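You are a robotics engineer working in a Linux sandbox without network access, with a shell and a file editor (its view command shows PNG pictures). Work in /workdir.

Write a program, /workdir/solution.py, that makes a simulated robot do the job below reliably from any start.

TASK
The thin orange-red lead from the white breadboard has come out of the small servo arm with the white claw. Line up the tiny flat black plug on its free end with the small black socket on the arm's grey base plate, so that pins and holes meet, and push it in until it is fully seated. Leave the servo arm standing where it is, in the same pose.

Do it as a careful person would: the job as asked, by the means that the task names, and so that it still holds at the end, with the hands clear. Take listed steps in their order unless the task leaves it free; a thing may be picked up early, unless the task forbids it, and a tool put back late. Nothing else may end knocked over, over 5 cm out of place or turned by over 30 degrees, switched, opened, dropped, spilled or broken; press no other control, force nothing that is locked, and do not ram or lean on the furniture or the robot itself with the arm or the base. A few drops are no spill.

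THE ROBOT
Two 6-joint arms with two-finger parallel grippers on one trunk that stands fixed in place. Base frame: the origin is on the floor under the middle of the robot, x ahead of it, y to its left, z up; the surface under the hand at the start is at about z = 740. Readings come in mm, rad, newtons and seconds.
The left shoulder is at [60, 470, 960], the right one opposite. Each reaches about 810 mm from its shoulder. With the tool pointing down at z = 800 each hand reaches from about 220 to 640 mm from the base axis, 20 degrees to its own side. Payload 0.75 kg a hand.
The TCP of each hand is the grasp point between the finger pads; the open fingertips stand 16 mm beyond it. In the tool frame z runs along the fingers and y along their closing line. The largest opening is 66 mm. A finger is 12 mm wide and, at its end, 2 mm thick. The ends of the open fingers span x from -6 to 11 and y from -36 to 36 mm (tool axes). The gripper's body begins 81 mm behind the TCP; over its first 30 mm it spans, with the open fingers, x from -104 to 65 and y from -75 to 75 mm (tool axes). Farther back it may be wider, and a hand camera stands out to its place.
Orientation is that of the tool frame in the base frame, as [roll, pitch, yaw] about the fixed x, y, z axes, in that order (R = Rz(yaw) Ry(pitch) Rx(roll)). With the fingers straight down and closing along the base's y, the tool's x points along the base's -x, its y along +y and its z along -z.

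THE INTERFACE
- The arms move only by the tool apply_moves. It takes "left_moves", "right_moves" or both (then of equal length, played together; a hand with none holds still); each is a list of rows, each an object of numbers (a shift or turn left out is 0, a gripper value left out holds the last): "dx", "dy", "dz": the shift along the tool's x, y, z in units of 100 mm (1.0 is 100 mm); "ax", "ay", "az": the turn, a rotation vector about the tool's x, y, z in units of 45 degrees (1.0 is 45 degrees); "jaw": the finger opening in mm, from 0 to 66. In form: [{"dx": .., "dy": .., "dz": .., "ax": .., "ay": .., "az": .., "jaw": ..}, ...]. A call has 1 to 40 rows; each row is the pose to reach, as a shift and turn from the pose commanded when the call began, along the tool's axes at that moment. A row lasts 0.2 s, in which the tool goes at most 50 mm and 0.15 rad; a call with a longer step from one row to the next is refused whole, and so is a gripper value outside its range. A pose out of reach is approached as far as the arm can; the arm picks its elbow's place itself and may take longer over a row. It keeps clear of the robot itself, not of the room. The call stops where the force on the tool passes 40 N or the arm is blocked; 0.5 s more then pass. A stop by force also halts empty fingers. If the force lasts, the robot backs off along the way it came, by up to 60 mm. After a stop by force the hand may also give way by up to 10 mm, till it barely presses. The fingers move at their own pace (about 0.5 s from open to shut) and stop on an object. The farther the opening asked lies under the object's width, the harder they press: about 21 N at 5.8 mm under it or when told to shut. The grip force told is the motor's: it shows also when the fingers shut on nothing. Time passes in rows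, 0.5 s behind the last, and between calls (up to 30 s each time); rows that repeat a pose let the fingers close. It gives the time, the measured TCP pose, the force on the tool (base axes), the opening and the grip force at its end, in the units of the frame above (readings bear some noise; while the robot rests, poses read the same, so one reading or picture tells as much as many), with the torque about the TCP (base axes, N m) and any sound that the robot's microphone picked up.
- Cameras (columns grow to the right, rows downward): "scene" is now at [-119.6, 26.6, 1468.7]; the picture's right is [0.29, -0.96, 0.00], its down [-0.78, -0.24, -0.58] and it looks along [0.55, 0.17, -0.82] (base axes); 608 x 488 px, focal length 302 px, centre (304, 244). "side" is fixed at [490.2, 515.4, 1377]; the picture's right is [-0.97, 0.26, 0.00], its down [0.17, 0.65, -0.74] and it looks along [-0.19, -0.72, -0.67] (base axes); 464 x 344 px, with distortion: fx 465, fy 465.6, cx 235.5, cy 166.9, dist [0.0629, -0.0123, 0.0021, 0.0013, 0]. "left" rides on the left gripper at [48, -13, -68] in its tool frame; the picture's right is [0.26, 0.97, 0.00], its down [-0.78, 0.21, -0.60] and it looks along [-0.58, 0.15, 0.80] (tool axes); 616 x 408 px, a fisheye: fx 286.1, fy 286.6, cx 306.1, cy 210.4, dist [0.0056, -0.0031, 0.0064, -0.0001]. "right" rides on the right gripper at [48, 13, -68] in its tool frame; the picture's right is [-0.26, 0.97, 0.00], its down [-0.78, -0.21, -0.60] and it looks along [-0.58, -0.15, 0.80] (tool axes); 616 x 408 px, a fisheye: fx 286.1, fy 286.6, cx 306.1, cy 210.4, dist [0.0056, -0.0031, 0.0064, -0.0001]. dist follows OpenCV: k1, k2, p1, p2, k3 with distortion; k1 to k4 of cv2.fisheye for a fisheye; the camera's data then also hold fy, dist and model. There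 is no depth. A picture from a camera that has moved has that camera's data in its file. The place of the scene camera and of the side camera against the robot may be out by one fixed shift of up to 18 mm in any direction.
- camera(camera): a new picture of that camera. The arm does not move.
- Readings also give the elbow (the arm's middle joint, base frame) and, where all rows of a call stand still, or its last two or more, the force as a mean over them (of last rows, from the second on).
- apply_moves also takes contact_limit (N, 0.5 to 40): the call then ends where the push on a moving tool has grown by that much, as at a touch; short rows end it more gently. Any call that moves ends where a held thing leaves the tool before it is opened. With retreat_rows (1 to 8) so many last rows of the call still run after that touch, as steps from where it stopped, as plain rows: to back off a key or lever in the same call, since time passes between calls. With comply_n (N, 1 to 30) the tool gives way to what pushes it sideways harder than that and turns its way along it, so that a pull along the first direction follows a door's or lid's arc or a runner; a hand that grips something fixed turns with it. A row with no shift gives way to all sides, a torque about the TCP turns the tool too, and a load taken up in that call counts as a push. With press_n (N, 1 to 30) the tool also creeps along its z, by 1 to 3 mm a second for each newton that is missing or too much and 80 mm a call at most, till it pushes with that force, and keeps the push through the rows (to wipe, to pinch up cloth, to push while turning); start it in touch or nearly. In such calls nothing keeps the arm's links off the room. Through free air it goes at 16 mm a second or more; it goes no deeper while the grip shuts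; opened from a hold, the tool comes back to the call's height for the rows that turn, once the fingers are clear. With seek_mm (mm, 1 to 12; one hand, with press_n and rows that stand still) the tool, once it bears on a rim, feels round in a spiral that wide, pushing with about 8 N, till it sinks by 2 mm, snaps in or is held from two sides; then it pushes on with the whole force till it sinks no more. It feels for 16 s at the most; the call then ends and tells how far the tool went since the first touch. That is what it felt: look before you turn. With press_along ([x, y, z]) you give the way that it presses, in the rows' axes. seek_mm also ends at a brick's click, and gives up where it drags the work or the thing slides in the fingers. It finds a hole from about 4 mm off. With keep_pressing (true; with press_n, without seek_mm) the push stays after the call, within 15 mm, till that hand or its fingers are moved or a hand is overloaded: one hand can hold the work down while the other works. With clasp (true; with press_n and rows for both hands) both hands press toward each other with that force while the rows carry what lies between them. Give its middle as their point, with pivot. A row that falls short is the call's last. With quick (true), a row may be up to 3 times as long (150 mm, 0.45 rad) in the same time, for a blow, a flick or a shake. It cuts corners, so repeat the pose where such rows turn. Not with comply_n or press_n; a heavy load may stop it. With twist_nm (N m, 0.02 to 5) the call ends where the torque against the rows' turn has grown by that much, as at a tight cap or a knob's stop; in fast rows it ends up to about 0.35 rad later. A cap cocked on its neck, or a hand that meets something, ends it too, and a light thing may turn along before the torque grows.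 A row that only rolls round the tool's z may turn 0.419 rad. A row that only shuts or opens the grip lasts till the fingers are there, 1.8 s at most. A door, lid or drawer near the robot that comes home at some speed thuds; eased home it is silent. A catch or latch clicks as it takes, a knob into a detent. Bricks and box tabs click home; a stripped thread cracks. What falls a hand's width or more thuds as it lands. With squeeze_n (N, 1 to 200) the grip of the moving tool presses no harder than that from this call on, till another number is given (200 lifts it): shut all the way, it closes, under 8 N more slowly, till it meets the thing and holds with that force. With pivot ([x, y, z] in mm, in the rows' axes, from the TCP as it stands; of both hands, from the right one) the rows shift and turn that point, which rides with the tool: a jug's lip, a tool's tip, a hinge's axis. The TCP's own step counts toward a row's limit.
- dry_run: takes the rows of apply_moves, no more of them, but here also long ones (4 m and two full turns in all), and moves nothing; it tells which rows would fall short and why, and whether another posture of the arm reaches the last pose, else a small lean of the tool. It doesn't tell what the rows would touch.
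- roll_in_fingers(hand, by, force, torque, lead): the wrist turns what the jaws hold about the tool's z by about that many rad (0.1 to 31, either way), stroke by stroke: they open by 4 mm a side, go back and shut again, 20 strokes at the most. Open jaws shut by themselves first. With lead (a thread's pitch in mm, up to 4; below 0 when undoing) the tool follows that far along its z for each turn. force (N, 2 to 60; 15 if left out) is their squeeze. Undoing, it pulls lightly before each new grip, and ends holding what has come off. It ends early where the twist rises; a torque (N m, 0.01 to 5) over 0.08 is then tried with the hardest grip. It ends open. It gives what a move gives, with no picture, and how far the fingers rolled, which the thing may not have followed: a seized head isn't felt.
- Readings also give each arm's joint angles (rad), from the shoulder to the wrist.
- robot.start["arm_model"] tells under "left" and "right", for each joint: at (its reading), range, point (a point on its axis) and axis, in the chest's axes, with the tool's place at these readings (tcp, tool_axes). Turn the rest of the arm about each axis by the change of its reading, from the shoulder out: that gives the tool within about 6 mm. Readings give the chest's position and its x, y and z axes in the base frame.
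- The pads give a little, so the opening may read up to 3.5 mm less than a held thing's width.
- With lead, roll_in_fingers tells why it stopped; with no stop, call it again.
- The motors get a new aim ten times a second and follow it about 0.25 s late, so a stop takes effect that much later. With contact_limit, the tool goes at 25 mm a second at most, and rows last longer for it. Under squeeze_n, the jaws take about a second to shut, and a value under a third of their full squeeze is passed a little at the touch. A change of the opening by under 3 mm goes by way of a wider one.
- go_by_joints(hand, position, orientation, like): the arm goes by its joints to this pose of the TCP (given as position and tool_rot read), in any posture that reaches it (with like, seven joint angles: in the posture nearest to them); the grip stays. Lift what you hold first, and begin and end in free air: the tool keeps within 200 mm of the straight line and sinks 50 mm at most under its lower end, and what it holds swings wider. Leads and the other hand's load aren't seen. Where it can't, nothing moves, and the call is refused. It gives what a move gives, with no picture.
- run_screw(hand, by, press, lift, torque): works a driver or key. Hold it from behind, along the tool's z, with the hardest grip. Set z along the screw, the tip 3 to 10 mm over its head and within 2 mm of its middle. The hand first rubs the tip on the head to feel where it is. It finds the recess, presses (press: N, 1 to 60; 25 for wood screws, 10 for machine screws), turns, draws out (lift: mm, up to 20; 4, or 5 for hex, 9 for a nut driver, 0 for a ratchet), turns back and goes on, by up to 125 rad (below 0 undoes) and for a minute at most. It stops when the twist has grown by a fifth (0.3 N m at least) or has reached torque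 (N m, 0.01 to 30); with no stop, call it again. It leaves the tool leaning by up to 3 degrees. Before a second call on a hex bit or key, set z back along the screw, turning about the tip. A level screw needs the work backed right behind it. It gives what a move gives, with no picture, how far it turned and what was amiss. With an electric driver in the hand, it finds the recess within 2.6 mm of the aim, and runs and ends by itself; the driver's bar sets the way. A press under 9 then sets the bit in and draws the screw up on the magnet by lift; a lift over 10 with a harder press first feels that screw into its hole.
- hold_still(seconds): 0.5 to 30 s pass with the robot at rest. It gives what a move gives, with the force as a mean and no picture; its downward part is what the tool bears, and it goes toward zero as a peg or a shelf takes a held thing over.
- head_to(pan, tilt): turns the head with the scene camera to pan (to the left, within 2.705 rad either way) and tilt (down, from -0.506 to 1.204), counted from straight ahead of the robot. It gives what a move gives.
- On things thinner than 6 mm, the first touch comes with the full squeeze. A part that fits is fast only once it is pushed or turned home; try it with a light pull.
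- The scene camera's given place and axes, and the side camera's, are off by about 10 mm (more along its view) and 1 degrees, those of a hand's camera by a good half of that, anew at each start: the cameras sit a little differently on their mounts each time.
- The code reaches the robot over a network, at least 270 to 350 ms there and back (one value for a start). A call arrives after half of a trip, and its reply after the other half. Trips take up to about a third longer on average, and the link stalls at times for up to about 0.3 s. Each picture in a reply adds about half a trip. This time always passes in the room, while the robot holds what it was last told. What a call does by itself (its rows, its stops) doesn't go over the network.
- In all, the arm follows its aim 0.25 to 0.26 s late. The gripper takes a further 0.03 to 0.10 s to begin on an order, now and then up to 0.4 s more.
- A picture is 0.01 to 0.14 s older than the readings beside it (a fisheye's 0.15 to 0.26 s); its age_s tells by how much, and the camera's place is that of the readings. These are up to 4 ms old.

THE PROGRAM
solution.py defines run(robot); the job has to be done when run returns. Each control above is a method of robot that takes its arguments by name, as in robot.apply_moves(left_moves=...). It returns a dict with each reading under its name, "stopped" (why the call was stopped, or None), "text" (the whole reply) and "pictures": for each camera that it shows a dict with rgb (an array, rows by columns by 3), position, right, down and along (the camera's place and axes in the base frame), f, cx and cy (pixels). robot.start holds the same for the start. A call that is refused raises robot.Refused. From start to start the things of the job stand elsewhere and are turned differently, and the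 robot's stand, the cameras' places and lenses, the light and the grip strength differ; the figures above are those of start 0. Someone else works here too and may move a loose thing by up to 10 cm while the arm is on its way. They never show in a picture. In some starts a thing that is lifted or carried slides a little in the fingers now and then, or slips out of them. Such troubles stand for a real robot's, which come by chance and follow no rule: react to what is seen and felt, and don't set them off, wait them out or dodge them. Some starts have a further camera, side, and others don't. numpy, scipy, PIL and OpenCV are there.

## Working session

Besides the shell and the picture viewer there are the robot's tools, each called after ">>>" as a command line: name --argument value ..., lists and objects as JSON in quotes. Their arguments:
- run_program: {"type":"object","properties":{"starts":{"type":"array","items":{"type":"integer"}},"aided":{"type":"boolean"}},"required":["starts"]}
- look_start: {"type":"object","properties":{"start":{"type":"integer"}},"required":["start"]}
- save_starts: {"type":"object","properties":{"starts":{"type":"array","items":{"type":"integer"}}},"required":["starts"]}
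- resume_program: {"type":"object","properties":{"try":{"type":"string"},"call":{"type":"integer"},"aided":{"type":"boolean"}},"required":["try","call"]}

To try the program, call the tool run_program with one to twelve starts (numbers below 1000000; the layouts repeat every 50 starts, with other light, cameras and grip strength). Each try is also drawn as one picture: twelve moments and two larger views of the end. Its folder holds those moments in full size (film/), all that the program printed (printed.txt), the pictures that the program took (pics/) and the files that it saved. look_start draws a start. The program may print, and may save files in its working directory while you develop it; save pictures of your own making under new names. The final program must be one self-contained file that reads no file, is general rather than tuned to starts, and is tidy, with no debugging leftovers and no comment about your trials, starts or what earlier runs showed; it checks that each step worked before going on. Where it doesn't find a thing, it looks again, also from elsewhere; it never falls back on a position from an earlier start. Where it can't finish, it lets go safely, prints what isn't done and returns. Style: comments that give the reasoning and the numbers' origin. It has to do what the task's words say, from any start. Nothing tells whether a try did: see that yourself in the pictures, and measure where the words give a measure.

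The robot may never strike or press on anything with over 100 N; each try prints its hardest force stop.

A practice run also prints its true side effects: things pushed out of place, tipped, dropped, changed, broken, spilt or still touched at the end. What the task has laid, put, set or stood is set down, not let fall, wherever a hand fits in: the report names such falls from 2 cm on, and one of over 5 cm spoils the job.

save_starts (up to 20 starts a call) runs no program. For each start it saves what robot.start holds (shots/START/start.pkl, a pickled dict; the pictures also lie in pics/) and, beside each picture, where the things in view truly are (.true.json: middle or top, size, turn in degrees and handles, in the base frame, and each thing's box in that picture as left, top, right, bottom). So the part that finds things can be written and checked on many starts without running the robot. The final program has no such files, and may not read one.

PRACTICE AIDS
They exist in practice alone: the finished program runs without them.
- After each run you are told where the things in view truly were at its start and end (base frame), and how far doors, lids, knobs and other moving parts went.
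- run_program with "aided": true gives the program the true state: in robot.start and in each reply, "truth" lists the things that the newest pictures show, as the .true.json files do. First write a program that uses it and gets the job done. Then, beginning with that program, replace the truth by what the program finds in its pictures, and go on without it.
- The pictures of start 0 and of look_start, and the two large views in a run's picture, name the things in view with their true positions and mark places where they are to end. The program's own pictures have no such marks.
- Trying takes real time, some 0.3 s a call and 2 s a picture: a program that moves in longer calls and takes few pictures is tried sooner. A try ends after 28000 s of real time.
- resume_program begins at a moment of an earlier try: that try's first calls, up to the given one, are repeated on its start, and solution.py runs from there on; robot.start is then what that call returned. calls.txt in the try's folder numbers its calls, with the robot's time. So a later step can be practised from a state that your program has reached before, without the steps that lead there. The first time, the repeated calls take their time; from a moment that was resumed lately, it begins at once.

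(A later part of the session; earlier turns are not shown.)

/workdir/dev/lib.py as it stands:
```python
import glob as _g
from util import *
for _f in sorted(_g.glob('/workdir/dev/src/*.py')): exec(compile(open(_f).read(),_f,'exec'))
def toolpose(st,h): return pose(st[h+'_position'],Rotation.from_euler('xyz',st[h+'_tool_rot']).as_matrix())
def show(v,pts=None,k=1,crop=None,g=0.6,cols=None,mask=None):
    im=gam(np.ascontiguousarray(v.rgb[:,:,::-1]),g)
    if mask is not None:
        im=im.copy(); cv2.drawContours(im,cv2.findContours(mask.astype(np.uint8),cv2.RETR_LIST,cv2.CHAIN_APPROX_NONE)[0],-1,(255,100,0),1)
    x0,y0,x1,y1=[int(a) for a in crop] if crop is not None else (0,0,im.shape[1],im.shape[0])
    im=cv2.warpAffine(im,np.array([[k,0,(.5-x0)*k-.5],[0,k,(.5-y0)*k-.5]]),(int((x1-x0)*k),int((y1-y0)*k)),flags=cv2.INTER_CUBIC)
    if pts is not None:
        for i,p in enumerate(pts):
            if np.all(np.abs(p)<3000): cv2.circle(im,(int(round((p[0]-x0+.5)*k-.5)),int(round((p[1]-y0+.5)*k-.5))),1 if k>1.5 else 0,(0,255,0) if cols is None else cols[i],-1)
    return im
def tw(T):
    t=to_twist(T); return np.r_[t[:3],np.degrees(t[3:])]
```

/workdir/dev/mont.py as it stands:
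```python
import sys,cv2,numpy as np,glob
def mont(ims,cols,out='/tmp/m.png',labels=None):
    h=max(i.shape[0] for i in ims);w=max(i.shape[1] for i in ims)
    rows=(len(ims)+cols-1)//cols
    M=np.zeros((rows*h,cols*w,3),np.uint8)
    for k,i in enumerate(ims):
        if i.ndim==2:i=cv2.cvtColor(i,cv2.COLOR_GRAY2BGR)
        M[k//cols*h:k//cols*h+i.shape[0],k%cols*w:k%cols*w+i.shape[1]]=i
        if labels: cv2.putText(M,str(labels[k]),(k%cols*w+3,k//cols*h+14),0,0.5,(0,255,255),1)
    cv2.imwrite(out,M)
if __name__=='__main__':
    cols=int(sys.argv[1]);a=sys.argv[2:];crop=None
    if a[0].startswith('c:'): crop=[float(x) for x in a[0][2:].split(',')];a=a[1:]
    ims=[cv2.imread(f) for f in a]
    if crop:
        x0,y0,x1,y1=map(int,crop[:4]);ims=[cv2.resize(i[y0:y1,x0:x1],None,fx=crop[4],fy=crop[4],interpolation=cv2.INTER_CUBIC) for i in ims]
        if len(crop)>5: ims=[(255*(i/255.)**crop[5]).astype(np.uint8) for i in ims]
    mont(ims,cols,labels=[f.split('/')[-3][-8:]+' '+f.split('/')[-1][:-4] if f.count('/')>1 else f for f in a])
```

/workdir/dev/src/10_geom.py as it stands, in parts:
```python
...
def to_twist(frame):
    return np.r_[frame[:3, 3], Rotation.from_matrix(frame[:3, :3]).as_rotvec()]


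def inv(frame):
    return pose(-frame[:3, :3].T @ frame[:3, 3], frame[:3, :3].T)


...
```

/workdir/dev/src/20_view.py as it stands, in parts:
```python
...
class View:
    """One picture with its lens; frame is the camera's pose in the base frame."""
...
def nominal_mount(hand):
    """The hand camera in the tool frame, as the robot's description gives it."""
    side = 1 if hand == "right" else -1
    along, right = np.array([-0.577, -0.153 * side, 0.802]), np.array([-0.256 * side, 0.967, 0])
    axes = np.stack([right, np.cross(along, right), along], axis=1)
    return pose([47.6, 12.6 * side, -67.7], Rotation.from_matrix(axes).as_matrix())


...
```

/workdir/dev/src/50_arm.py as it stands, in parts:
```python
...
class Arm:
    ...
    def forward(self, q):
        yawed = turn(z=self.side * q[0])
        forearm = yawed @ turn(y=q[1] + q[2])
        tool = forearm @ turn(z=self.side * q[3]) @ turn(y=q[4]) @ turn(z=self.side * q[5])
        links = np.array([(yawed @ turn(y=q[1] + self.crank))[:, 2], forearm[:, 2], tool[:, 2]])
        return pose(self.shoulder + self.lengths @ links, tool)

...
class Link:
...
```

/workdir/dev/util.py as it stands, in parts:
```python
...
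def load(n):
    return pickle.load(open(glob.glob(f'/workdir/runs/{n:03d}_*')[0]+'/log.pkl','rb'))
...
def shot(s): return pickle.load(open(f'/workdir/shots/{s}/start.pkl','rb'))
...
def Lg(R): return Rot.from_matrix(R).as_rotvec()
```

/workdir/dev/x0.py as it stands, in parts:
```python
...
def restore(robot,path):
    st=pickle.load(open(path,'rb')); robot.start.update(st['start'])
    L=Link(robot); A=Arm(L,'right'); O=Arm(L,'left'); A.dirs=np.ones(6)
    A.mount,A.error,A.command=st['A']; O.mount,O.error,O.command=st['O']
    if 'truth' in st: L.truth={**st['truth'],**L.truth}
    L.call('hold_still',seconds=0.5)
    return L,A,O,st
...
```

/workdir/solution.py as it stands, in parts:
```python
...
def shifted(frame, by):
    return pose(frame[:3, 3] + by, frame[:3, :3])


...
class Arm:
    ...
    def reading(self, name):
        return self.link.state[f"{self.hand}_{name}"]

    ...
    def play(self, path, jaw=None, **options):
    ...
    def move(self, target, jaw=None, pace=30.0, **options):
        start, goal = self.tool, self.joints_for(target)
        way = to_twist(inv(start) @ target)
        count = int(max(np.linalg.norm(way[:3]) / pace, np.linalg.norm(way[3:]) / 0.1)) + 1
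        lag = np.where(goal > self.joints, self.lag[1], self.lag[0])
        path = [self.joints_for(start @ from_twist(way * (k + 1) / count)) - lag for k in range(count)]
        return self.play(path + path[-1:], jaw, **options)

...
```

>>> resume_program --try "006_start3" --call 38 --aided true

```text
start 3: the program ran to its end; ended at 86 s after 9 calls; force stops 0; side effects: rig plug is still touched; claw rig is still touched; servo lead is still touched; picture: runs/007_start3/film.png
truly, at the start (base frame, mm): servo lead rig plug middle [422.0, -70.0, 746.0], turned 41.0 degrees; servo claw rig middle [468.0, -194.0, 765.0], turned 42.0 degrees; claw turntable middle [470.0, -197.0, 815.0], turned to -0.0 degrees (shut -75.0, open 75.0); claw boom middle [509.0, -170.0, 826.0], turned to -0.0 degrees (shut -25.0, open 50.0); claw wrist middle [547.0, -132.0, 815.0], turned to 0.0 degrees (shut -75.0, open 75.0); claw thumb middle [559.0, -87.0, 828.0], turned to 17.5 degrees (shut 0.0, open 35.0); claw finger middle [585.0, -117.0, 828.0], turned to 17.5 degrees (shut 0.0, open 35.0); servo lead middle [543.0, 103.0, 766.0]; pan knob middle [524.0, 219.0, 769.0], turned to 0.0 degrees (shut -150.0, open 150.0); roll knob middle [544.0, 194.0, 769.0], turned to -0.0 degrees (shut -150.0, open 150.0); tilt knob middle [563.0, 169.0, 769.0], turned to -50.0 degrees (shut -150.0, open 150.0); claw knob middle [583.0, 144.0, 769.0], turned to 0.0 degrees (shut -150.0, open 150.0); knob board middle [572.0, 187.0, 760.0], turned -52.0 degrees
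truly, at the end (base frame, mm): servo lead rig plug middle [420.0, -206.0, 761.0], turned 39.0 degrees; servo claw rig middle [468.0, -193.0, 765.0], turned 41.0 degrees; claw turntable middle [471.0, -196.0, 815.0], turned to -0.0 degrees (shut -75.0, open 75.0); claw boom middle [510.0, -169.0, 826.0], turned to 0.1 degrees (shut -25.0, open 50.0); claw wrist middle [548.0, -132.0, 815.0], turned to 0.1 degrees (shut -75.0, open 75.0); claw thumb middle [559.0, -87.0, 829.0], turned to 17.5 degrees (shut 0.0, open 35.0); claw finger middle [585.0, -116.0, 829.0], turned to 17.5 degrees (shut 0.0, open 35.0); servo lead middle [534.0, -17.0, 768.0]; knob board middle [527.0, 165.0, 760.0], turned -78.0 degrees; crocodile clip middle [584.0, 219.0, 802.0], turned -166.0 degrees; roll wire middle [589.0, 222.0, 795.0]; pan wire middle [591.0, 221.0, 794.0]; claw wire middle [591.0, 198.0, 799.0]; green test lead middle [762.0, -170.0, 763.0]; tilt wire middle [615.0, 170.0, 799.0]; test cube middle [700.0, -435.0, 748.0], turned -78.0 degrees
truly, parts that move: claw turntable turns from -75 (shut) to 75 (open) degrees: -0 at the start, -0 to -0 on the way, -0 at the end; claw boom turns from -25 (shut) to 50 (open) degrees: -0 at the start, -0.1 to 0.1 on the way, 0.1 at the end; claw wrist turns from -75 (shut) to 75 (open) degrees: 0 at the start, 0 to 0.1 on the way, 0.1 at the end; claw thumb turns from 0 (shut) to 35 (open) degrees: 17.5 at the start, 17.5 to 17.5 on the way, 17.5 at the end; claw finger turns from 0 (shut) to 35 (open) degrees: 17.5 at the start, 17.5 to 17.5 on the way, 17.5 at the end; pan knob turns from -150 (shut) to 150 (open) degrees: 0 at the start, 0 to 0 on the way, 0 at the end; roll knob turns from -150 (shut) to 150 (open) degrees: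 -0 at the start, -0 to -0 on the way, -0 at the end; tilt knob turns from -150 (shut) to 150 (open) degrees: -50 at the start, -50 to -50 on the way, -50 at the end
above [-51.28  21.28  25.21  -0.04  -0.08   0.01] [3.0, 3.3, 6.2] 11.5 None [] plug [417.0, -212.0, 766.0] inrig [-49.94  20.75  26.  ] yaw 40.0 tilt 5 [760.0, 772.0] rig [468.0, -194.0, 765.0] 42.0
press8 [-48.36  20.73  19.98  -0.13  -0.83   0.02] [5.9, 4.1, 13.5] 11.5 None [] plug [419.0, -210.0, 761.0] inrig [-47.12  20.9   21.  ] yaw 39.0 tilt 6 [755.0, 767.0] rig [468.0, -194.0, 765.0] 42.0
press18 [-44.75  20.29  17.61  -0.22  -1.81  -0.03] [-2.5, -2.3, 24.2] 11.5 None [] plug [421.0, -209.0, 761.0] inrig [-44.96  20.3   21.  ] yaw 39.0 tilt 1 [755.0, 767.0] rig [468.0, -194.0, 765.0] 42.0
seek [-44.17  22.99  17.91  -0.51   0.36  -1.02] [7.3, 1.7, 14.4] 11.5 None ['the right tool went since the first touch: [-0.9, 2.6, -0.1]'] plug [420.0, -206.0, 761.0] inrig [-44.75  21.68  21.  ] yaw 39.0 tilt 3 [755.0, 767.0] rig [468.0, -193.0, 765.0] 41.0
```

```bash
cd /workdir; python3 dev/mont.py 2 c:150,60,450,280,3,0.6 $(ls runs/007_start3/pics/*right.png | tail -4); cat dev/dyn.py; cat shots/3/pics/000_scene.true.json | head -c 1800
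```

```text
from rigfit import *
V=views((4,));rig=pose([406,-114,740],turn(z=np.radians(-22)));x=np.array([4,-7,0,0,0,0.])
for v in V:
    T0=inv(v.frame)@rig
    x,C,sh=fit_outlines([(v,lambda x:T0@from_twist(x),rig_outline(v))],[10,10,10,.06,.06,.06],(20,15,10,7,5,3,2,2),start=[4,-4,0,0,0.03,0.03])
    t=rig@inv(T0@from_twist(x))@inv(v.mount); print(round(sh,2),t[:3,3]-v.tool[:3,3],np.degrees(Lg(t[:3,:3]@v.tool[:3,:3].T)),(1000*np.delete(v.e['state']['right_joint angles'],2)).astype(int))
{"time_s": 0.0, "things": [{"name": "servo lead rig plug", "centre": [422.0, -70.0, 746.0], "size": [3.0, 12.0, 12.0], "yaw": 41.0, "tilt": 2, "foot_top_z": [740.0, 752.0]}, {"name": "servo claw rig", "centre": [468.0, -194.0, 765.0], "size": [120.0, 110.0, 49.0], "yaw": 42.0, "tilt": 0, "foot_top_z": [740.0, 789.0], "box": [312, 189, 358, 225]}, {"name": "claw turntable", "centre": [470.0, -197.0, 815.0], "moves": "turns", "axis": [0.0, 0.0, 1.0], "pivot": [468.0, -194.0, 790.0], "now": -0.0, "shut_open": [-75.0, 75.0], "box": [329, 180, 346, 202]}, {"name": "claw boom", "centre": [509.0, -170.0, 826.0], "moves": "turns", "axis": [0.66, -0.75, 0.0], "pivot": [468.0, -194.0, 826.0], "now": -0.0, "shut_open": [-25.0, 50.0], "box": [317, 172, 341, 198]}, {"name": "claw wrist", "centre": [547.0, -132.0, 815.0], "moves": "turns", "axis": [0.75, 0.66, 0.0], "pivot": [468.0, -194.0, 826.0], "now": 0.0, "shut_open": [-75.0, 75.0], "box": [304, 172, 321, 182]}, {"name": "claw thumb", "centre": [559.0, -87.0, 828.0], "moves": "turns", "axis": [0.0, 0.0, 1.0], "pivot": [541.0, -116.0, 826.0], "now": 17.5, "shut_open": [0.0, 35.0], "box": [292, 167, 312, 179]}, {"name": "claw finger", "centre": [585.0, -117.0, 828.0], "moves": "turns", "axis": [0.0, 0.0, -1.0], "pivot": [554.0, -131.0, 826.0],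 "now": 17.5, "shut_open": [0.0, 35.0], "box": [300, 160, 316, 175]}, {"name": "servo lead", "centre": [543.0, 103.0, 766.0], "corners": [[710.0, 250.0, 823.0], [693.0, 267.0, 819.0], [397.0, -63.0, 759.0], [412.0, -73.0, 767.0]], "top_z": 829.0, "box": [189, 153, 302, 228]}, {"name": "pan knob", "centre": [524.0, 219.0, 769.0], "handles": [[523.0, 219.0, 772.0]], "moves": "turns", "axis": [0.0, 0.0, 1.0], "pivot": [523.0, 219.0, 760.0], "now": 0.0, "shut_open": [-150.0, 150.0]}, {"name": "ro
```

View /tmp/m.png

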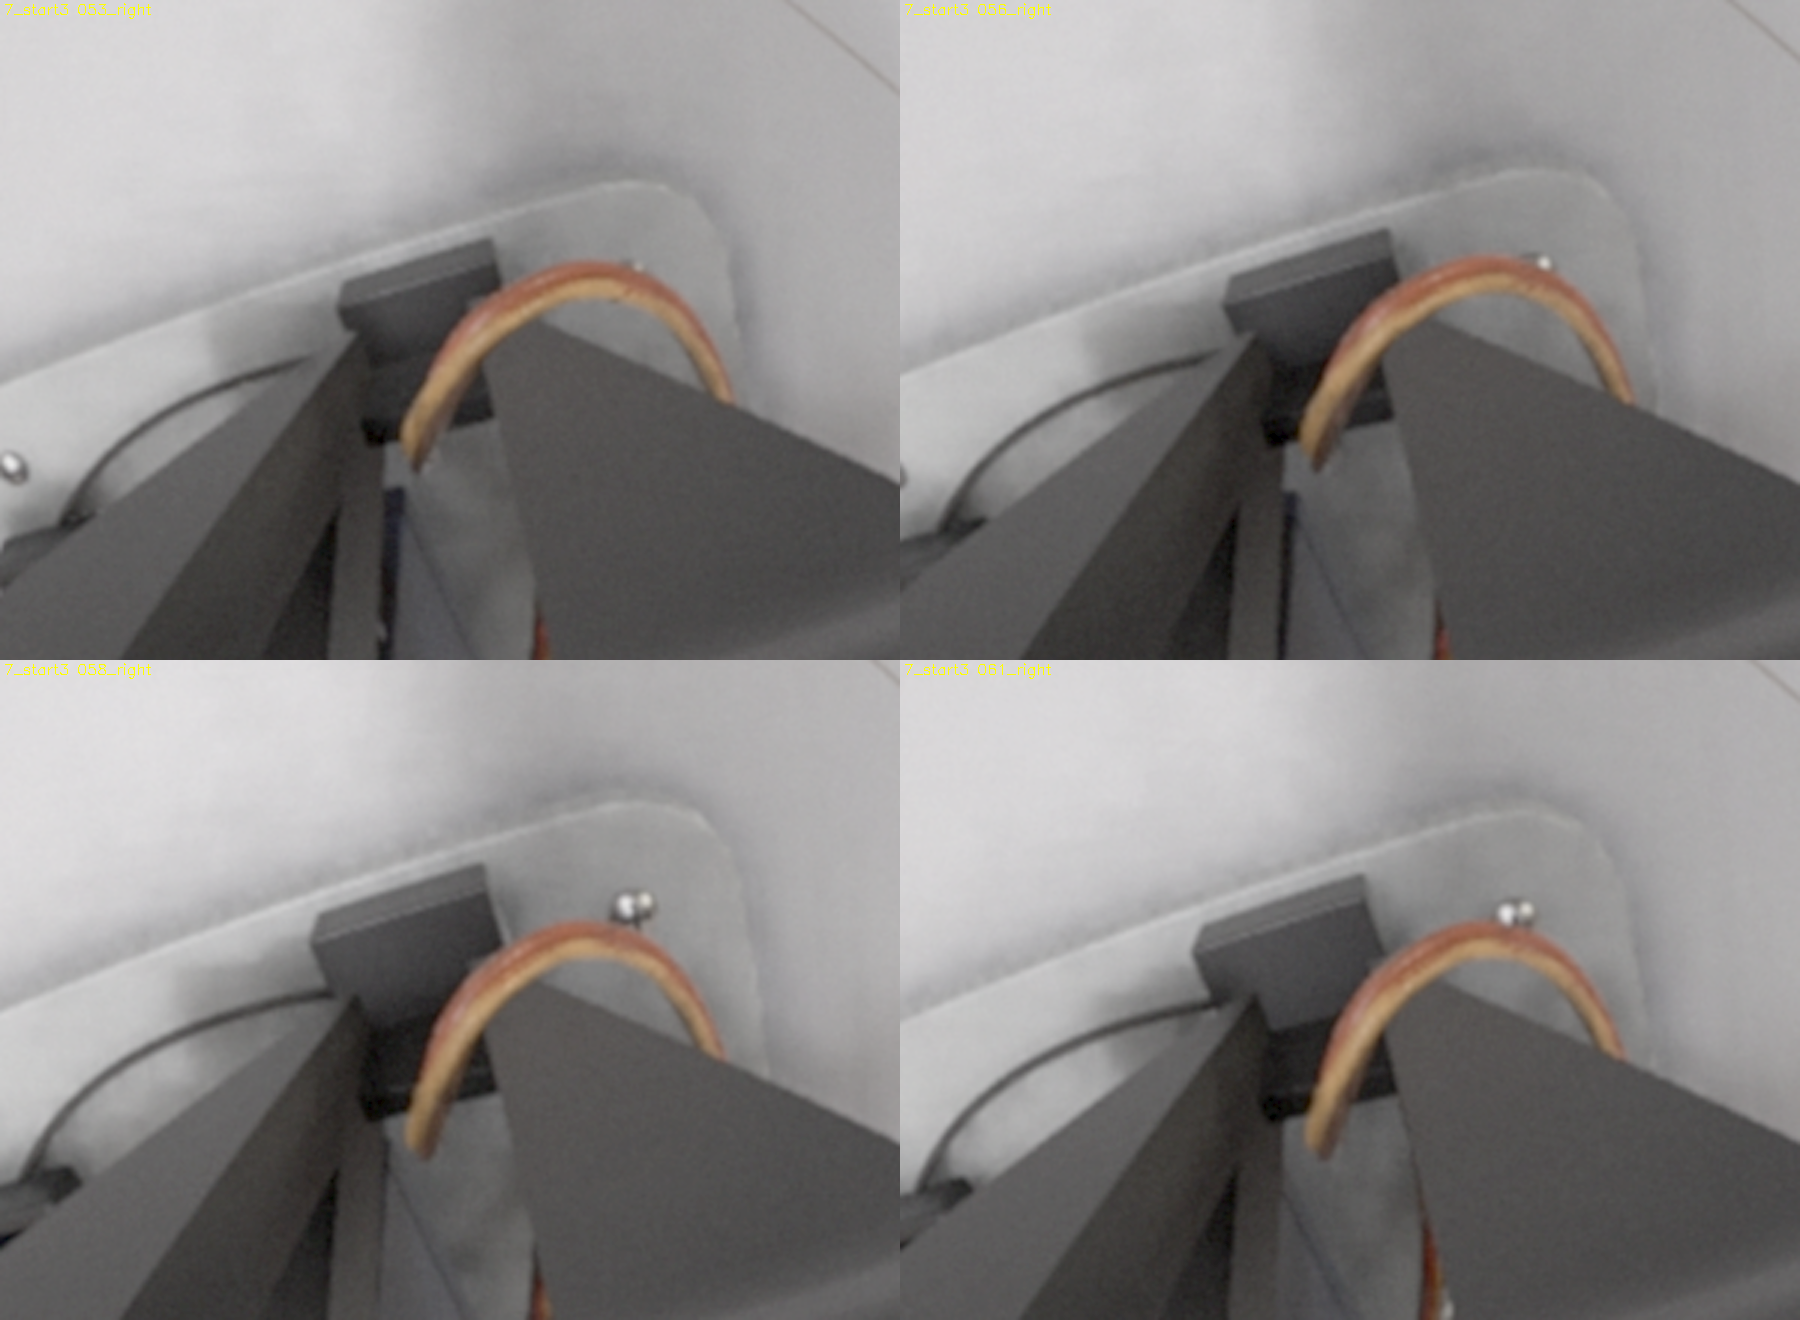

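```bash
cd /workdir/dev; cat > x4.py <<'E'
def run(robot):
    L,A,O,st=restore(robot,'/workdir/runs/005_start3/state.pkl'); D=[]
    def go(tag,path):
        q0=A.joints; t0=L.state['t']; A.play(path); D.append((tag,q0,np.array(path),A.joints,L.state['t']-t0,A.reading('ft_force'),A.reading('wrist_torque'),L.state.get('right_mean force')))
    try:
        A.move(shifted(A.tool,[-60,20,70]))
        mid=np.array([0,.027,.007,0,.001,0]); half=np.array([.004,.022,.008,.005,.008,.005])
        c=A.joints-mid; go('mid',[c])
        for sgn,n in((1,22),(-1,36)):
            for k in range(n): c=c+sgn*half/10; go('stair',[c])
        rng=np.random.default_rng(0)
        for k in range(50):
            c=A.joints-mid; go('pulse',[c,c+half*rng.choice([-1,1],6)*rng.uniform(1,3,6),c])
    finally: pickle.dump(D,open('log.pkl','wb'))
E
cat src/*.py x0.py x4.py > ../solution.py
```

```text
(no output)
```

>>> resume_program --try "005_start3" --call 27 --aided true

```text
start 3: the program ran to its end; ended at 179 s after 111 calls; force stops 0; side effects: none; picture: runs/008_start3/film.png
truly, at the start (base frame, mm): servo lead rig plug middle [422.0, -70.0, 746.0], turned 41.0 degrees; servo claw rig middle [468.0, -194.0, 765.0], turned 42.0 degrees; claw turntable middle [470.0, -197.0, 815.0], turned to -0.0 degrees (shut -75.0, open 75.0); claw boom middle [509.0, -170.0, 826.0], turned to -0.0 degrees (shut -25.0, open 50.0); claw wrist middle [547.0, -132.0, 815.0], turned to 0.0 degrees (shut -75.0, open 75.0); claw thumb middle [559.0, -87.0, 828.0], turned to 17.5 degrees (shut 0.0, open 35.0); claw finger middle [585.0, -117.0, 828.0], turned to 17.5 degrees (shut 0.0, open 35.0); servo lead middle [543.0, 103.0, 766.0]; pan knob middle [524.0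, 219.0, 769.0], turned to 0.0 degrees (shut -150.0, open 150.0); roll knob middle [544.0, 194.0, 769.0], turned to -0.0 degrees (shut -150.0, open 150.0); tilt knob middle [563.0, 169.0, 769.0], turned to -50.0 degrees (shut -150.0, open 150.0); claw knob middle [583.0, 144.0, 769.0], turned to 0.0 degrees (shut -150.0, open 150.0); knob board middle [572.0, 187.0, 760.0], turned -52.0 degrees
truly, at the end (base frame, mm): servo lead rig plug middle [422.0, -70.0, 746.0], turned 41.0 degrees; servo claw rig middle [468.0, -194.0, 765.0], turned 42.0 degrees; claw turntable middle [470.0, -197.0, 815.0], turned to -0.0 degrees (shut -75.0, open 75.0); claw boom middle [509.0, -170.0, 826.0], turned to -0.0 degrees (shut -25.0, open 50.0); claw thumb middle [559.0, -87.0, 828.0], turned to 17.5 degrees (shut 0.0, open 35.0); claw wrist middle [547.0, -132.0, 815.0], turned to 0.0 degrees (shut -75.0, open 75.0); claw finger middle [585.0, -117.0, 828.0], turned to 17.5 degrees (shut 0.0, open 35.0); servo lead middle [543.0, 103.0, 766.0]; claw knob middle [583.0, 144.0, 769.0], turned to 0.0 degrees (shut -150.0, open 150.0); knob board middle [572.0, 187.0, 760.0], turned -52.0 degrees; crocodile clip middle [600.0, 262.0, 800.0], turned -142.0 degrees; roll wire middle [603.0, 266.0, 793.0]; pan wire middle [605.0, 265.0, 794.0]; claw wire middle [616.0, 244.0, 798.0]; crocodile clip middle [658.0, 188.0, 793.0], turned -142.0 degrees; tilt wire middle [649.0, 230.0, 801.0]
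truly, parts that move: claw turntable turns from -75 (shut) to 75 (open) degrees: -0 at the start, -0 to -0 on the way, -0 at the end; claw boom turns from -25 (shut) to 50 (open) degrees: -0 at the start, -0 to -0 on the way, -0 at the end; claw wrist turns from -75 (shut) to 75 (open) degrees: 0 at the start, 0 to 0 on the way, 0 at the end; claw thumb turns from 0 (shut) to 35 (open) degrees: 17.5 at the start, 17.5 to 17.5 on the way, 17.5 at the end; claw finger turns from 0 (shut) to 35 (open) degrees: 17.5 at the start, 17.5 to 17.5 on the way, 17.5 at the end; pan knob turns from -150 (shut) to 150 (open) degrees: 0 at the start, 0 to 0 on the way, 0 at the end; roll knob turns from -150 (shut) to 150 (open) degrees: -0 at the start, -0 to -0 on the way, -0 at the end; tilt knob turns from -150 (shut) to 150 (open) degrees: -50 at the start, -50 to -50 on the way, -50 at the end
```

```bash
cd /workdir/dev; python3 - <<'E'
from util import *
np.set_printoptions(precision=1)
D=load(8)
for d in D:
    if d[0]!='pulse': print(d[0][0],(1000*(d[1]-d[2][-1])),'->',1000*(d[3]-d[1]),round(d[4],1))
P=[d for d in D if d[0]=='pulse']
for j in range(6):
    a=sorted((round(1000*(d[2][1,j]-d[2][0,j]),1),round(1000*(d[3][j]-d[1][j]),1)) for d in P); print(j,' '.join(f'{x:g}:{y:g}' for x,y in a))
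E
```

```text
m [ 0. 27.  7.  0.  1.  0.] -> [ 0.8 -0.4  0.3 -2.1  0.4  1.6] 1.1
s [ 0.4 24.4  6.5 -2.6  0.6  1.1] -> [-0.2 -1.9  2.3  2.5  1.1 -1.2] 1.0
s [-0.2 20.4  8.1 -0.6  0.9 -0.6] -> [-0.3  0.4 -1.4  1.1  0.9 -0.7] 1.0
s [-1.  18.6  5.8 -0.1  1.  -1.8] -> [-0.2 -0.7  1.1  0.3 -4.5 -0.3] 1.0
s [-1.5 15.6  6.1 -0.3 -4.3 -2.6] -> [ 0.4  0.4 -0.4  0.4  2.  -0.8] 1.0
s [-1.6 13.8  4.9 -0.4 -3.1 -3.9] -> [ 0.2 -0.2  0.4 -0.  -0.2  0.2] 1.1
s [-1.8 11.4  4.5 -0.9 -4.1 -4.2] -> [-0.1  1.8  3.3  1.5  2.8  1.4] 1.2
s [-2.3 11.   6.9  0.2 -2.1 -3.3] -> [ 0.3  0.   0.3 -0.2 -1.3  0.4] 1.0
s [-2.4  8.9  6.5 -0.5 -4.2 -3.5] -> [ 1.   2.4 -3.5  1.3  7.9  0.6] 1.2
s [-1.8  9.1  2.2  0.3  2.9 -3.3] -> [ 0.7  0.   5.   1.4 -9.4  0.1] 1.1
s [-1.5  6.9  6.5  1.1 -7.3 -3.8] -> [ 0.3  0.8 -0.8  0.3  7.1  0.3] 1.0
s [-1.6  5.5  4.8  0.9 -1.  -4. ] -> [ 0.1  0.4 -0.4 -0.   0.   0.1] 0.9
s [-1.9  3.7  3.6  0.4 -1.8 -4.4] -> [ 0.1  6.7 -0.2  2.3 -0.7 -0.8] 1.1
s [-2.2  8.2  2.6  2.2 -3.3 -5.7] -> [ 0.2  0.8  1.8  0.2 -1.6  0.1] 1.0
s [-2.5  6.7  3.6  1.9 -5.7 -6.1] -> [ 0.3  0.2  1.4  1.3 -0.8  1.9] 1.1
s [-2.5  4.8  4.2  2.7 -7.3 -4.7] -> [ 0.   7.5 -0.3 -0.2  8.1  0.2] 1.0
s [-2.9 10.1  3.   2.  -0.  -5. ] -> [ 0.5  0.2 -0.3  0.   0.1  0.5] 1.0
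s [-2.7  8.1  1.9  1.5 -0.7 -5. ] -> [-0.  -0.6  1.9  0.7 -3.4 -0.3] 1.0
s [-3.1  5.2  3.1  1.7 -4.9 -5.8] -> [-0.4  0.5  2.   2.1 -2.8 -1.3] 1.0
s [-4.   3.5  4.2  3.3 -8.5 -7.5] -> [ 0.7  4.1 -1.  -0.7  4.2  1. ] 1.0
s [-3.6  5.4  2.4  2.1 -5.1 -7. ] -> [ 0.1 -0.2  2.3  0.  -2.   0.1] 1.1
s [-4.   2.9  3.9  1.6 -8.  -7.4] -> [ 2.1  5.8 -1.4  0.9  4.5  3.8] 1.0
s [-2.3  6.5  1.7  1.9 -4.2 -4.2] -> [ 0.2  0.3  0.6 -0.  -0.8 -1.8] 1.1
s [-1.7  9.   3.1  2.4 -4.2 -5.5] -> [-0.   0.5 -0.2  0.2  0.7 -0.1] 1.0
s [-1.3 11.7  3.7  3.1 -2.8 -5.1] -> [ 0.5  0.3  0.2 -1.3  3.8  1. ] 1.0
s [-0.5 14.2  4.6  2.3  1.8 -3.6] -> [ 0.   0.1  0.1  0.  -0.2 -0. ] 1.0
s [-0.1 16.6  5.5  2.8  2.4 -3.1] -> [-0.   0.3 -1.  -0.   0.7 -0. ] 1.0
s [ 0.3 19.1  5.3  3.3  3.8 -2.6] -> [ 0.2 -0.7  1.3 -3.1 -5.1  1.3] 1.0
s [ 0.9 20.6  7.4  0.7 -0.4 -0.8] -> [-0.2  0.2 -0.4 -0.   0.2 -0.2] 1.0
s [ 1.1 23.   7.8  1.2  0.5 -0.5] -> [ 0.1  0.3 -1.7 -0.   1.4  0.1] 1.1
s [ 1.6 25.5  6.9  1.7  2.7  0.1] -> [-0.6  0.2 -4.  -2.5  2.2  0.3] 1.0
s [ 1.4 27.9  3.7 -0.4  5.8  0.9] -> [ 0.7 -0.  -1.1 -1.  -3.8  1. ] 1.0
s [ 2.4 30.   3.4 -0.9  2.8  2.4] -> [-0.2  0.1 -0.5 -0.   0.4 -0.2] 1.1
s [ 2.7 32.3  3.8 -0.4  4.   2.8] -> [-1.1 -1.3 -1.6  1.3 -1.4 -1.5] 1.0
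s [ 2.  33.2  3.   1.4  3.4  1.8] -> [-0.  -0.3 -0.9 -0.2  0.2  0.1] 1.0
s [ 2.4 35.1  2.9  1.7  4.4  2.3] -> [ 0.   0.9 -9.2 -0.4  6.4  0.3] 1.2
s [ 2.8 38.2 -5.5  1.8 11.6  3.1] -> [-0.  -1.5  2.  -0.4 -2.5  0.1] 1.1
s [ 3.2 38.9 -2.7  1.9  9.9  3.7] -> [-0.3  1.6 -3.4 -3.5 -4.7 -1.1] 1.1
s [ 3.3 42.7 -5.3 -1.2  6.   3.2] -> [-0.2 -1.   0.8 -0.   0.2 -0.2] 1.0
s [ 3.5 43.9 -3.7 -0.7  7.   3.5] -> [-2.1 -0.1 -0.2  4.  -1.4 -3.6] 1.1
s [ 1.8 46.1 -3.2  3.9  6.4  0.4] -> [ 0.9  0.2  4.2 -4.6 -5.7  1.6] 1.0
s [ 3.1 48.5  1.8 -0.3  1.5  2.4] -> [-0.2 -1.4  1.5 -0.4 -2.1 -0. ] 1.0
s [ 3.3 49.3  4.2 -0.1  0.2  2.9] -> [-0.1 -1.4  1.2  0.4  2.2 -0.2] 1.0
s [ 3.7 50.1  6.2  0.7  3.1  3.2] -> [-1.  -0.3 -0.5  1.1 -4.5 -2.5] 1.1
s [ 3.  52.   6.5  2.4 -0.5  1.2] -> [ 0.2 -4.  -1.4 -0.8  1.5 -0.5] 0.9
s [ 3.6 50.1  5.9  2.1  1.8  1.2] -> [-1.6 -1.5  0.3  0.   1.2 -1.6] 1.1
s [ 2.4 50.8  7.   2.6  3.9  0.1] -> [-1.1 -0.8  0.1 -0.4 -1.2 -3. ] 1.0
s [ 1.7 52.2  7.8  2.8  3.4 -2.4] -> [-0.8 -1.3  0.7 -0.4 -1.3 -0.6] 1.0
s [ 1.4 53.1  9.4  2.9  2.9 -2.5] -> [-1.  -3.5 -1.7 -4.1  0.8 -1.5] 1.0
s [ 0.8 51.8  8.4 -0.7  4.5 -3.5] -> [ 0.  -2.9 -0.5  1.7 -5.  -1.7] 1.0
s [ 1.2 51.1  8.8  1.5  0.3 -4.7] -> [-0.6 -2.7  0.1 -0.4  0.6 -0.5] 1.0
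s [ 1.  50.5  9.7  1.6  1.8 -4.6] -> [-0.6 -1.7  1.7  1.7 -2.4  2.7] 1.0
s [ 0.7 51.  12.2  3.8  0.2 -1.4] -> [-0.3  0.8 -3.4 -5.5  2.4  0.8] 1.1
s [ 0.9 54.1  9.7 -1.2  3.4 -0.1] -> [ 0.6 -2.5  1.1  2.3 -3.1  1.7] 0.9
s [ 1.9 53.8 11.6  1.7  1.1  2.1] -> [-0.2 -0.5 -1.2 -0.3 -0.3 -2.1] 1.1
s [ 2.1 55.5 11.2  1.9  1.6  0.5] -> [ 0.4 -8.6 -0.4 -2.7 -4.8  1.3] 1.1
s [ 2.9 49.1 11.6 -0.3 -2.4  2.4] -> [-0.9 -1.7 -0.3  1.8 -0.3 -1.6] 1.0
s [ 2.5 49.6 12.1  2.  -1.9  1.3] -> [-2.1 -1.3  0.4  0.  -0.  -4.1] 1.0
s [ 0.8 50.4 13.3  2.5 -1.1 -2.3] -> [-0.1  0.4 -2.4  0.   2.1 -0.1] 1.0
0 -11.7:-0.8 -11.6:-7.2 -11.2:-3.9 -10.7:-0.1 -10.5:-4.7 -10.4:-9.6 -9.6:-3.4 -9.4:-4.3 -9.4:-4.1 -8.2:-4 -7.4:-3.7 -7.3:-2.3 -6.9:-2.1 -6.8:-2 -6.5:-3.8 -6.3:-1.7 -5.4:-3.2 -5.1:-4.3 -5:-0.2 -4.7:-2.1 -4.6:-1.7 4.1:0.7 4.2:-1.8 4.6:0.7 5.4:1.3 5.5:-3.7 5.5:0.2 5.6:-0.8 5.6:3.8 5.9:0.8 6:0 6.8:1.8 6.9:0.4 7.2:3.8 7.4:1.2 8.2:-0.9 8.2:-0.1 9.2:2.1 9.4:-0.5 9.4:-0.4 9.5:0.7 10.1:3.1 10.3:2.4 10.4:2.1 10.6:6.3 10.9:0.4 10.9:3.2 11:1.7 11.1:0.5 11.3:-0.1
1 -62.2:-20.7 -60:-18.3 -59:-18.4 -55.5:-12.7 -55.3:-14.8 -54.9:-13 -54.3:-15.5 -53.6:-18.4 -51.5:-4.3 -49.3:-9.1 -47.1:-9.1 -46.5:-8.3 -43.5:-7.2 -40.9:-4.7 -40.4:-2.7 -40.3:-3.6 -39.1:-3.6 -38.3:-1.9 -35.8:-4.2 -33.9:-0.8 -32.1:-3.3 23.5:-1.5 25.2:-0.6 25.9:-0.2 27.6:0.1 29.5:-0.8 30.9:2.1 32.8:-0.7 36:2.2 38:2 39.1:4 42.4:4.7 43:0.3 43:5.5 47.7:11.3 47.8:8.9 47.8:9.9 49.8:10.2 51.6:12.1 53.4:13.6 57.7:12.1 57.8:11.5 58.1:18 58.6:13.1 60.6:18 62.3:20.6 62.6:7.4 63.5:9.8 63.6:23.2 65.2:20.5
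2 -23.9:-6.7 -23.8:3.5 -23.7:-9.3 -23.5:-10.2 -21.8:-3.4 -21.8:2.4 -21.3:-8 -20.6:1.5 -19.7:-8.2 -19.5:-1.4 -19.4:0.8 -18.4:-13.8 -17:-2.4 -16.9:-8.2 -16.8:2 -15.8:0.9 -14.3:-0.6 -13.7:-5.8 -13.3:-2.4 -12.6:-4.1 -12.3:7.1 -10.2:-2.7 -10:-3.8 -9.8:0.3 -9.4:-4.2 -8.6:-7.2 -8.3:0.5 8.3:12.3 8.8:9.8 9:0.1 9:5.2 10.6:-0.5 10.7:1.1 11.1:-1.2 11.6:0.1 13.1:4.7 13.8:10.6 14.9:-2.2 16.7:5.6 17.2:7.5 18.3:7.1 18.7:-3.6 19.1:18 19.4:4.9 21.8:2.3 22.6:-1.2 23:6.6 23.3:11 23.3:12.9 23.7:4.4
3 -14.6:-2.3 -14.4:1.8 -13.5:-5.6 -13.1:-2.4 -12.3:-3.2 -12.3:-2.6 -12.2:1.1 -11.2:-3.2 -11.1:-2.4 -10.7:-3.2 -10.6:-2.1 -10.4:-1.3 -9.6:-1.7 -9.2:1.9 -9:-1.5 -9:-1.1 -7.4:0.7 -6.1:-1.3 -5.9:-2 -5.7:-0.9 -5.6:0.8 5.1:-1.4 6.1:0.8 6.5:-0.4 6.8:0.2 6.8:0.6 7.3:3 8.9:-0.4 9.8:-2.6 9.8:2.5 10.3:5.5 10.6:1.9 10.8:1.3 10.8:4.8 10.9:-1.2 10.9:-0.3 11.2:1.7 12:4.5 12.1:-1.5 12.1:2.4 12.2:2.8 12.5:-2.4 12.6:2.6 13.3:6.4 13.4:3 13.8:-0.1 14:1.2 14.1:2.1 14.3:2 14.5:4.4
4 -23.7:-10.9 -23.4:-16.5 -22.8:8.1 -22.4:-2.1 -21.2:-20.5 -20.6:-2.4 -19.7:0.3 -17.4:1.6 -17.1:-2.4 -17:-2.4 -16.2:-12.4 -16.1:-3.9 -15.4:-4.1 -15.1:-5.1 -14.8:-5 -14.1:-10.4 -14.1:-1.6 -13.4:-7.7 -12.1:-10.8 -11.6:2.1 -9.8:-11 -9.3:-5.8 8.1:-7.5 8.1:-3.7 8.2:1.3 9.1:2.4 9.4:0.9 11.1:-2 11.2:-3.2 11.2:2.3 12.1:4.5 12.7:-3.1 13.5:-2.6 13.8:4.6 14.1:-0.3 14.5:-7 14.6:-0.8 15:1.6 16.2:4.3 16.4:3.3 17.6:4.7 18.1:1.1 19.1:5.2 21.2:-1.1 21.6:-5 21.8:-1.5 22:1.5 22.6:5.7 23.6:1 23.9:-0.8
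5 -15:-4.1 -14.8:-5.7 -14.8:-5.5 -14.6:-9.5 -14.3:-9.1 -13.9:-6 -13:-4.1 -13:-3.9 -12.9:-4.8 -12.6:-5.6 -12.5:-6.2 -10.6:-2.8 -10.4:-2 -10.4:-0.3 -10.1:-7.1 -8.9:4.5 -8.5:-2.9 -8.2:-0.2 -7.9:1.2 -7.4:-3.8 -6.2:-4.1 -5.9:-5.8 -5.9:-0.3 -5.8:2.8 -5:-3.9 5.6:0.8 6.5:5.6 6.6:-3.6 6.8:3.7 7.4:0 8.1:1.7 8.3:2.3 8.4:1.3 8.9:2.8 9:0.8 9.3:-5.5 10.7:2.8 10.9:5.9 11.1:1 12:-1.5 12.1:3.3 12.3:0.6 12.7:-2.1 12.7:0.4 12.8:-3.1 13.3:1 13.7:4.5 14.2:0.5 14.3:-4.1 14.3:-1
```

```bash
cd /workdir/dev; cat >> lib.py <<'E'
class _R: pass
def fakearm(hand,s=3):
    r=_R(); r.start=shot(s); return Arm(Link(r),hand)
E
python3 - <<'E'
from lib import *
np.set_printoptions(precision=1)
A=fakearm('right')
D=load(8)
p0=A.forward(D[0][3])
for d in D[:59]:
    t=A.forward(d[3]); print(t[:3,3]-p0[:3,3],1000*Lg(t[:3,:3]@p0[:3,:3].T),d[5],d[7],d[6])
for e in load(5)+load(6)+load(7):
    if e['cam']!='right': continue
    st=e['state']; T=toolpose(st,'right'); v=View(e['pic']); q=np.delete(st['right_joint angles'],2)
    print(to_twist(inv(T@nominal_mount('right'))@v.frame)*[1,1,1,1e3,1e3,1e3],to_twist(inv(T)@A.forward(q))*[1,1,1,1e3,1e3,1e3])
print(e['pic'].keys(),e['pic']['position'],e['pic']['right'],st['right_position'],st['right_tool_rot'])
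E
```

```text
[0. 0. 0.] [0. 0. 0.] [-4.7, -5.9, -2.5] None [-0.12, 0.04, -0.01]
[-0.7 -0.4  0.3] [0.  2.8 0. ] [-8.5, -12.5, -2.6] None [0.33, -0.36, -0.02]
[-0.6 -0.2  0.5] [0.8 3.5 0.1] [-2.5, -4.2, -0.2] None [-0.16, -0.03, 0.01]
[-0.2  0.3  0.6] [4.3 1.4 0.1] [8.3, 11.7, 2.1] None [-0.44, 0.2, -0.04]
[-0.6  0.2  0.5] [2.9 2.8 1.1] [-2.8, -5.8, 0.1] None [0.14, -0.05, 0.03]
[-0.7  0.2  0.5] [2.9 2.8 1.1] [3.4, 3.5, 2.2] None [-0.25, 0.2, 0.0]
[-1.9 -1.1 -1.4] [-2.7  8.5 -0.9] [2.2, 2.4, 3.4] None [-0.3, 0.24, 0.0]
[-1.9 -0.9 -1.5] [-2.   7.8 -0.9] [1.3, 0.3, 3.2] None [-0.35, 0.34, 0.0]
[-3.  -1.1 -1.8] [-6.9 12.8 -0.9] [-3.5, -6.0, 3.7] None [-0.26, 0.18, -0.02]
[-3.3 -0.5 -3.2] [-2.7 11.3 -0.9] [4.7, 5.9, 4.9] None [-0.31, 0.28, 0.02]
[-4.2 -1.4 -3.4] [-8.3 15.7 -0.9] [-11.1, -16.2, 0.1] None [0.28, -0.35, -0.04]
[-4.2 -1.3 -3.5] [-8.3 15.7 -0.9] [0.2, -0.6, 4.4] None [-0.4, 0.2, 0.06]
[-4.9 -1.5 -6.9] [-11.7  20.7  -0.9] [-6.5, -9.8, 2.7] None [0.07, -0.15, 0.0]
[-5.2 -1.7 -7.8] [-12.4  21.4  -0.9] [4.9, 5.5, 5.5] None [-0.4, 0.2, 0.04]
[-5.7 -1.7 -8.3] [-12.4  22.8  -2.9] [-4.1, -5.5, 2.8] None [0.13, -0.19, -0.02]
[ -7.1  -3.7 -12.1] [-25.   31.5  -3. ] [-11.7, -16.3, 0.6] None [0.31, -0.21, 0.01]
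[ -7.3  -3.5 -12.1] [-25.   31.5  -3. ] [-5.7, -9.2, 2.1] None [-0.03, 0.07, 0.02]
[ -7.3  -3.3 -12.3] [-22.9  30.7  -3. ] [1.8, 1.1, 5.0] None [-0.38, 0.28, 0.0]
[ -7.5  -3.3 -13.1] [-21.5  32.1  -3. ] [-1.2, -2.4, 3.9] None [-0.02, -0.07, 0.05]
[ -8.3  -4.  -14.9] [-27.8  35.8  -3. ] [-3.6, -6.6, 2.8] None [0.37, -0.21, -0.04]
[ -8.5  -4.2 -15.4] [-27.8  35.8  -3. ] [3.9, 4.9, 5.0] None [-0.11, 0.1, 0.03]
[-10.2  -4.5 -18. ] [-34.7  41.5  -5. ] [-6.7, -11.1, 1.5] None [0.36, -0.24, 0.04]
[-10.3  -4.5 -18.3] [-34.8  41.5  -3. ] [-3.0, -4.1, 4.7] None [-0.07, 0.06, 0.01]
[-10.4  -4.6 -18.5] [-35.5  42.2  -3. ] [-2.6, -2.5, 3.5] None [0.05, -0.01, 0.0]
[-10.9  -5.3 -18.7] [-39.7  43.7  -3. ] [-5.9, -8.9, 0.0] None [0.4, -0.27, -0.01]
[-10.9  -5.3 -18.8] [-39.7  43.7  -3. ] [-6.4, -8.9, 1.9] None [0.02, 0.0, -0.01]
[-10.8  -5.2 -18.7] [-39.7  43.7  -3. ] [-9.8, -14.4, -0.3] None [0.34, -0.19, -0.02]
[-10.   -4.9 -18.7] [-37.6  38.7  -3. ] [0.3, 1.4, 1.9] None [-0.33, 0.31, 0.03]
[ -9.9  -4.9 -18.7] [-37.6  38.7  -3. ] [-6.6, -8.0, -1.7] None [0.26, -0.04, 0.0]
[ -9.8  -4.7 -18.4] [-37.6  38.7  -3. ] [-10.1, -13.9, -1.6] None [0.43, -0.19, -0.03]
[ -8.7  -4.5 -17.4] [-37.7  35.9  -3. ] [-8.9, -13.1, -2.6] None [0.35, -0.17, -0.01]
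[ -8.2  -3.5 -17.1] [-34.2  32.3  -3. ] [4.6, 7.2, -0.2] None [-0.32, 0.26, -0.01]
[ -8.1  -3.5 -17. ] [-34.2  32.3  -3. ] [-2.0, -1.6, -1.6] None [0.09, -0.03, -0.05]
[ -7.3  -2.9 -15.9] [-30.   30.8  -3. ] [-7.5, -11.1, -3.5] None [0.16, -0.13, -0.01]
[ -7.1  -2.7 -15.5] [-29.3  30.1  -3. ] [-1.9, -2.1, -3.7] None [-0.01, 0.0, -0.02]
[ -6.2  -1.5 -13.4] [-27.9  28.7  -3. ] [-0.3, 0.2, -2.8] None [0.03, 0.04, -0.04]
[ -6.1  -1.5 -13.2] [-26.5  27.3  -3. ] [-4.9, -5.8, -4.9] None [0.31, -0.16, -0.02]
[ -4.4  -0.5 -13.1] [-23.1  20.8  -1. ] [7.1, 10.1, -3.5] None [0.03, 0.03, -0.02]
[ -4.4  -0.7 -12.8] [-23.1  20.8  -1. ] [-1.0, 0.4, -4.8] None [0.34, -0.25, -0.05]
[ -3.9  -0.6 -12.7] [-19.5  22.9  -1. ] [8.3, 15.4, -3.6] None [-0.26, 0.03, -0.01]
[ -3.7  -1.  -14. ] [-21.   18.7  -0. ] [11.2, 16.9, -3.2] None [-0.24, 0.29, -0.05]
[ -3.5  -1.  -13.7] [-19.6  17.2  -0. ] [2.5, 5.5, -7.0] None [0.34, -0.12, -0.07]
[ -3.9  -1.5 -13.3] [-21.   18.7  -0. ] [4.5, 6.4, -5.5] None [-0.13, 0.15, -0.05]
[ -3.   -0.8 -13. ] [-16.1  16.5   1. ] [1.2, 1.9, -8.2] None [0.33, -0.22, -0.02]
[ -2.6  -0.3 -10.5] [-13.3  13.6   2. ] [11.8, 19.6, -3.8] None [-0.32, 0.23, -0.05]
[-2.  -0.9 -9.8] [-13.3  13.6   2. ] [-3.9, -2.8, -7.6] None [0.37, -0.23, -0.02]
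[-1.3 -1.  -9.4] [-11.9  12.2   4. ] [5.1, 8.0, -5.9] None [-0.12, 0.13, -0.05]
[-0.8 -1.1 -8.9] [-10.5  10.7   4. ] [0.9, 3.5, -7.9] None [0.2, -0.12, 0.0]
[ 0.7 -1.2 -6.6] [-9.1  5.   5.9] [7.1, 10.6, -6.2] None [0.0, 0.1, -0.02]
[ 1.3  0.2 -4.9] [-1.4  1.4  7. ] [11.0, 17.5, -4.5] None [-0.41, 0.19, 0.04]
[ 1.7  0.1 -3.5] [ 0. -0.  7.] [7.0, 10.8, -5.7] None [-0.06, -0.01, -0.01]
[ 1.8  0.2 -3.1] [ 2.8 -0.   3.1] [-1.2, -1.5, -7.8] None [0.2, -0.11, 0.05]
[ 3.  -0.1 -2.6] [-0.  -4.2  3.9] [5.6, 8.0, -5.5] None [-0.33, 0.31, -0.03]
[ 2.7  0.8 -1.6] [ 4.9 -5.   2. ] [6.3, 9.1, -5.8] None [-0.41, 0.19, 0.01]
[ 3.1  1.1 -1. ] [ 6.3 -6.4  4. ] [0.1, 2.5, -8.4] None [0.09, -0.15, 0.03]
[4.5 2.6 3.7] [ 16.1 -16.4   4. ] [10.8, 16.2, -4.0] None [-0.34, 0.34, -0.06]
[4.8 2.8 4.7] [ 18.9 -16.5   4.1] [5.9, 7.3, -5.8] None [0.05, 0.11, -0.06]
[5.7 2.2 5.3] [ 19.6 -17.2   6.1] [4.8, 7.6, -6.7] None [-0.1, 0.01, 0.01]
[5.9 2.4 5.8] [ 19.6 -17.2   6.1] [-1.6, -1.3, -8.8] None [0.34, -0.3, 0.04]
[-1.4  0.4 -0.1  0.5  2.2  1.2] [-0.2 -0.2 -0.4 -0.6 -1.2 -1.1]
[-1.3  0.5 -0.2  2.   0.6  1. ] [-0.3 -0.4 -0.2  0.5  1.7  0.6]
[-0.6 -0.1 -0.4 -0.3  1.5  0.8] [-0.3 -0.1  0.3  0.   1.2 -0.6]
[-0.8  0.7  0.2  2.5  0.2  0.8] [-0.4  0.4 -0.1 -1.5  0.6 -0.2]
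[ 0.2 -0.8 -1.  -1.  -0.8  0.3] [ 0.5 -0.4  0.2  0.2  1.2  0.6]
[-0.7  0.  -0.8 -0.4  0.5  2.2] [-0.6  0.1 -0.2 -0.3 -0.7  0.5]
[-0.7 -0.5 -0.6 -1.  -0.2  1.4] [0.2 0.  0.1 0.8 0.4 0.1]
[-1.  -0.3 -0.5  0.2  1.1  2.3] [ 0.  -0.5  0.5  0.2  1.5 -0.1]
[-0.8 -0.3 -0.9 -1.   1.3 -0.1] [-0.  -0.3 -0.2  1.3  0.1 -2.8]
[-0.6  0.1 -0.6  0.2  0.5  1.3] [-0.2  0.3  0.4  0.4  1.6 -0.2]
[-0.7  0.1 -0.5  0.   1.6  0.3] [-0.1  0.5  0.3 -0.4  1.7 -3.1]
[-0.9  0.1 -0.5  0.3  0.9  2. ] [-0.3 -0.6 -0.   0.5  1.7  0.6]
[-0.8 -0.1 -0.5  0.3  0.6  0.6] [ 0.1  0.2  0.6  0.6  1.9 -1.7]
[-1.1 -0.1 -0.7  1.8  1.8  0.9] [-0.5  0.2 -0.3 -0.   1.1 -3.6]
[-0.9 -0.2 -0.7  0.2  1.3  1.9] [-0.1 -0.5 -0.1  0.   1.2 -1.1]
[-0.9 -0.2 -0.8  0.4  1.6  1.3] [ 0.6 -0.1  0.3 -1.2  3.1 -0.4]
[-0.8 -0.2 -0.5 -0.2  1.7 -0.6] [-0.6 -0.6 -0.7  1.4 -1.5 -0.6]
dict_keys(['position', 'right', 'down', 'along', 'f', 'cx', 'cy', 'fy', 'dist', 'model', 'age_s', 'rgb']) [ 377.4 -225.2  840.6] [-0.5  0.9  0. ] [420.7, -201.4, 772.4] [3.131, -0.002, -2.409]
```

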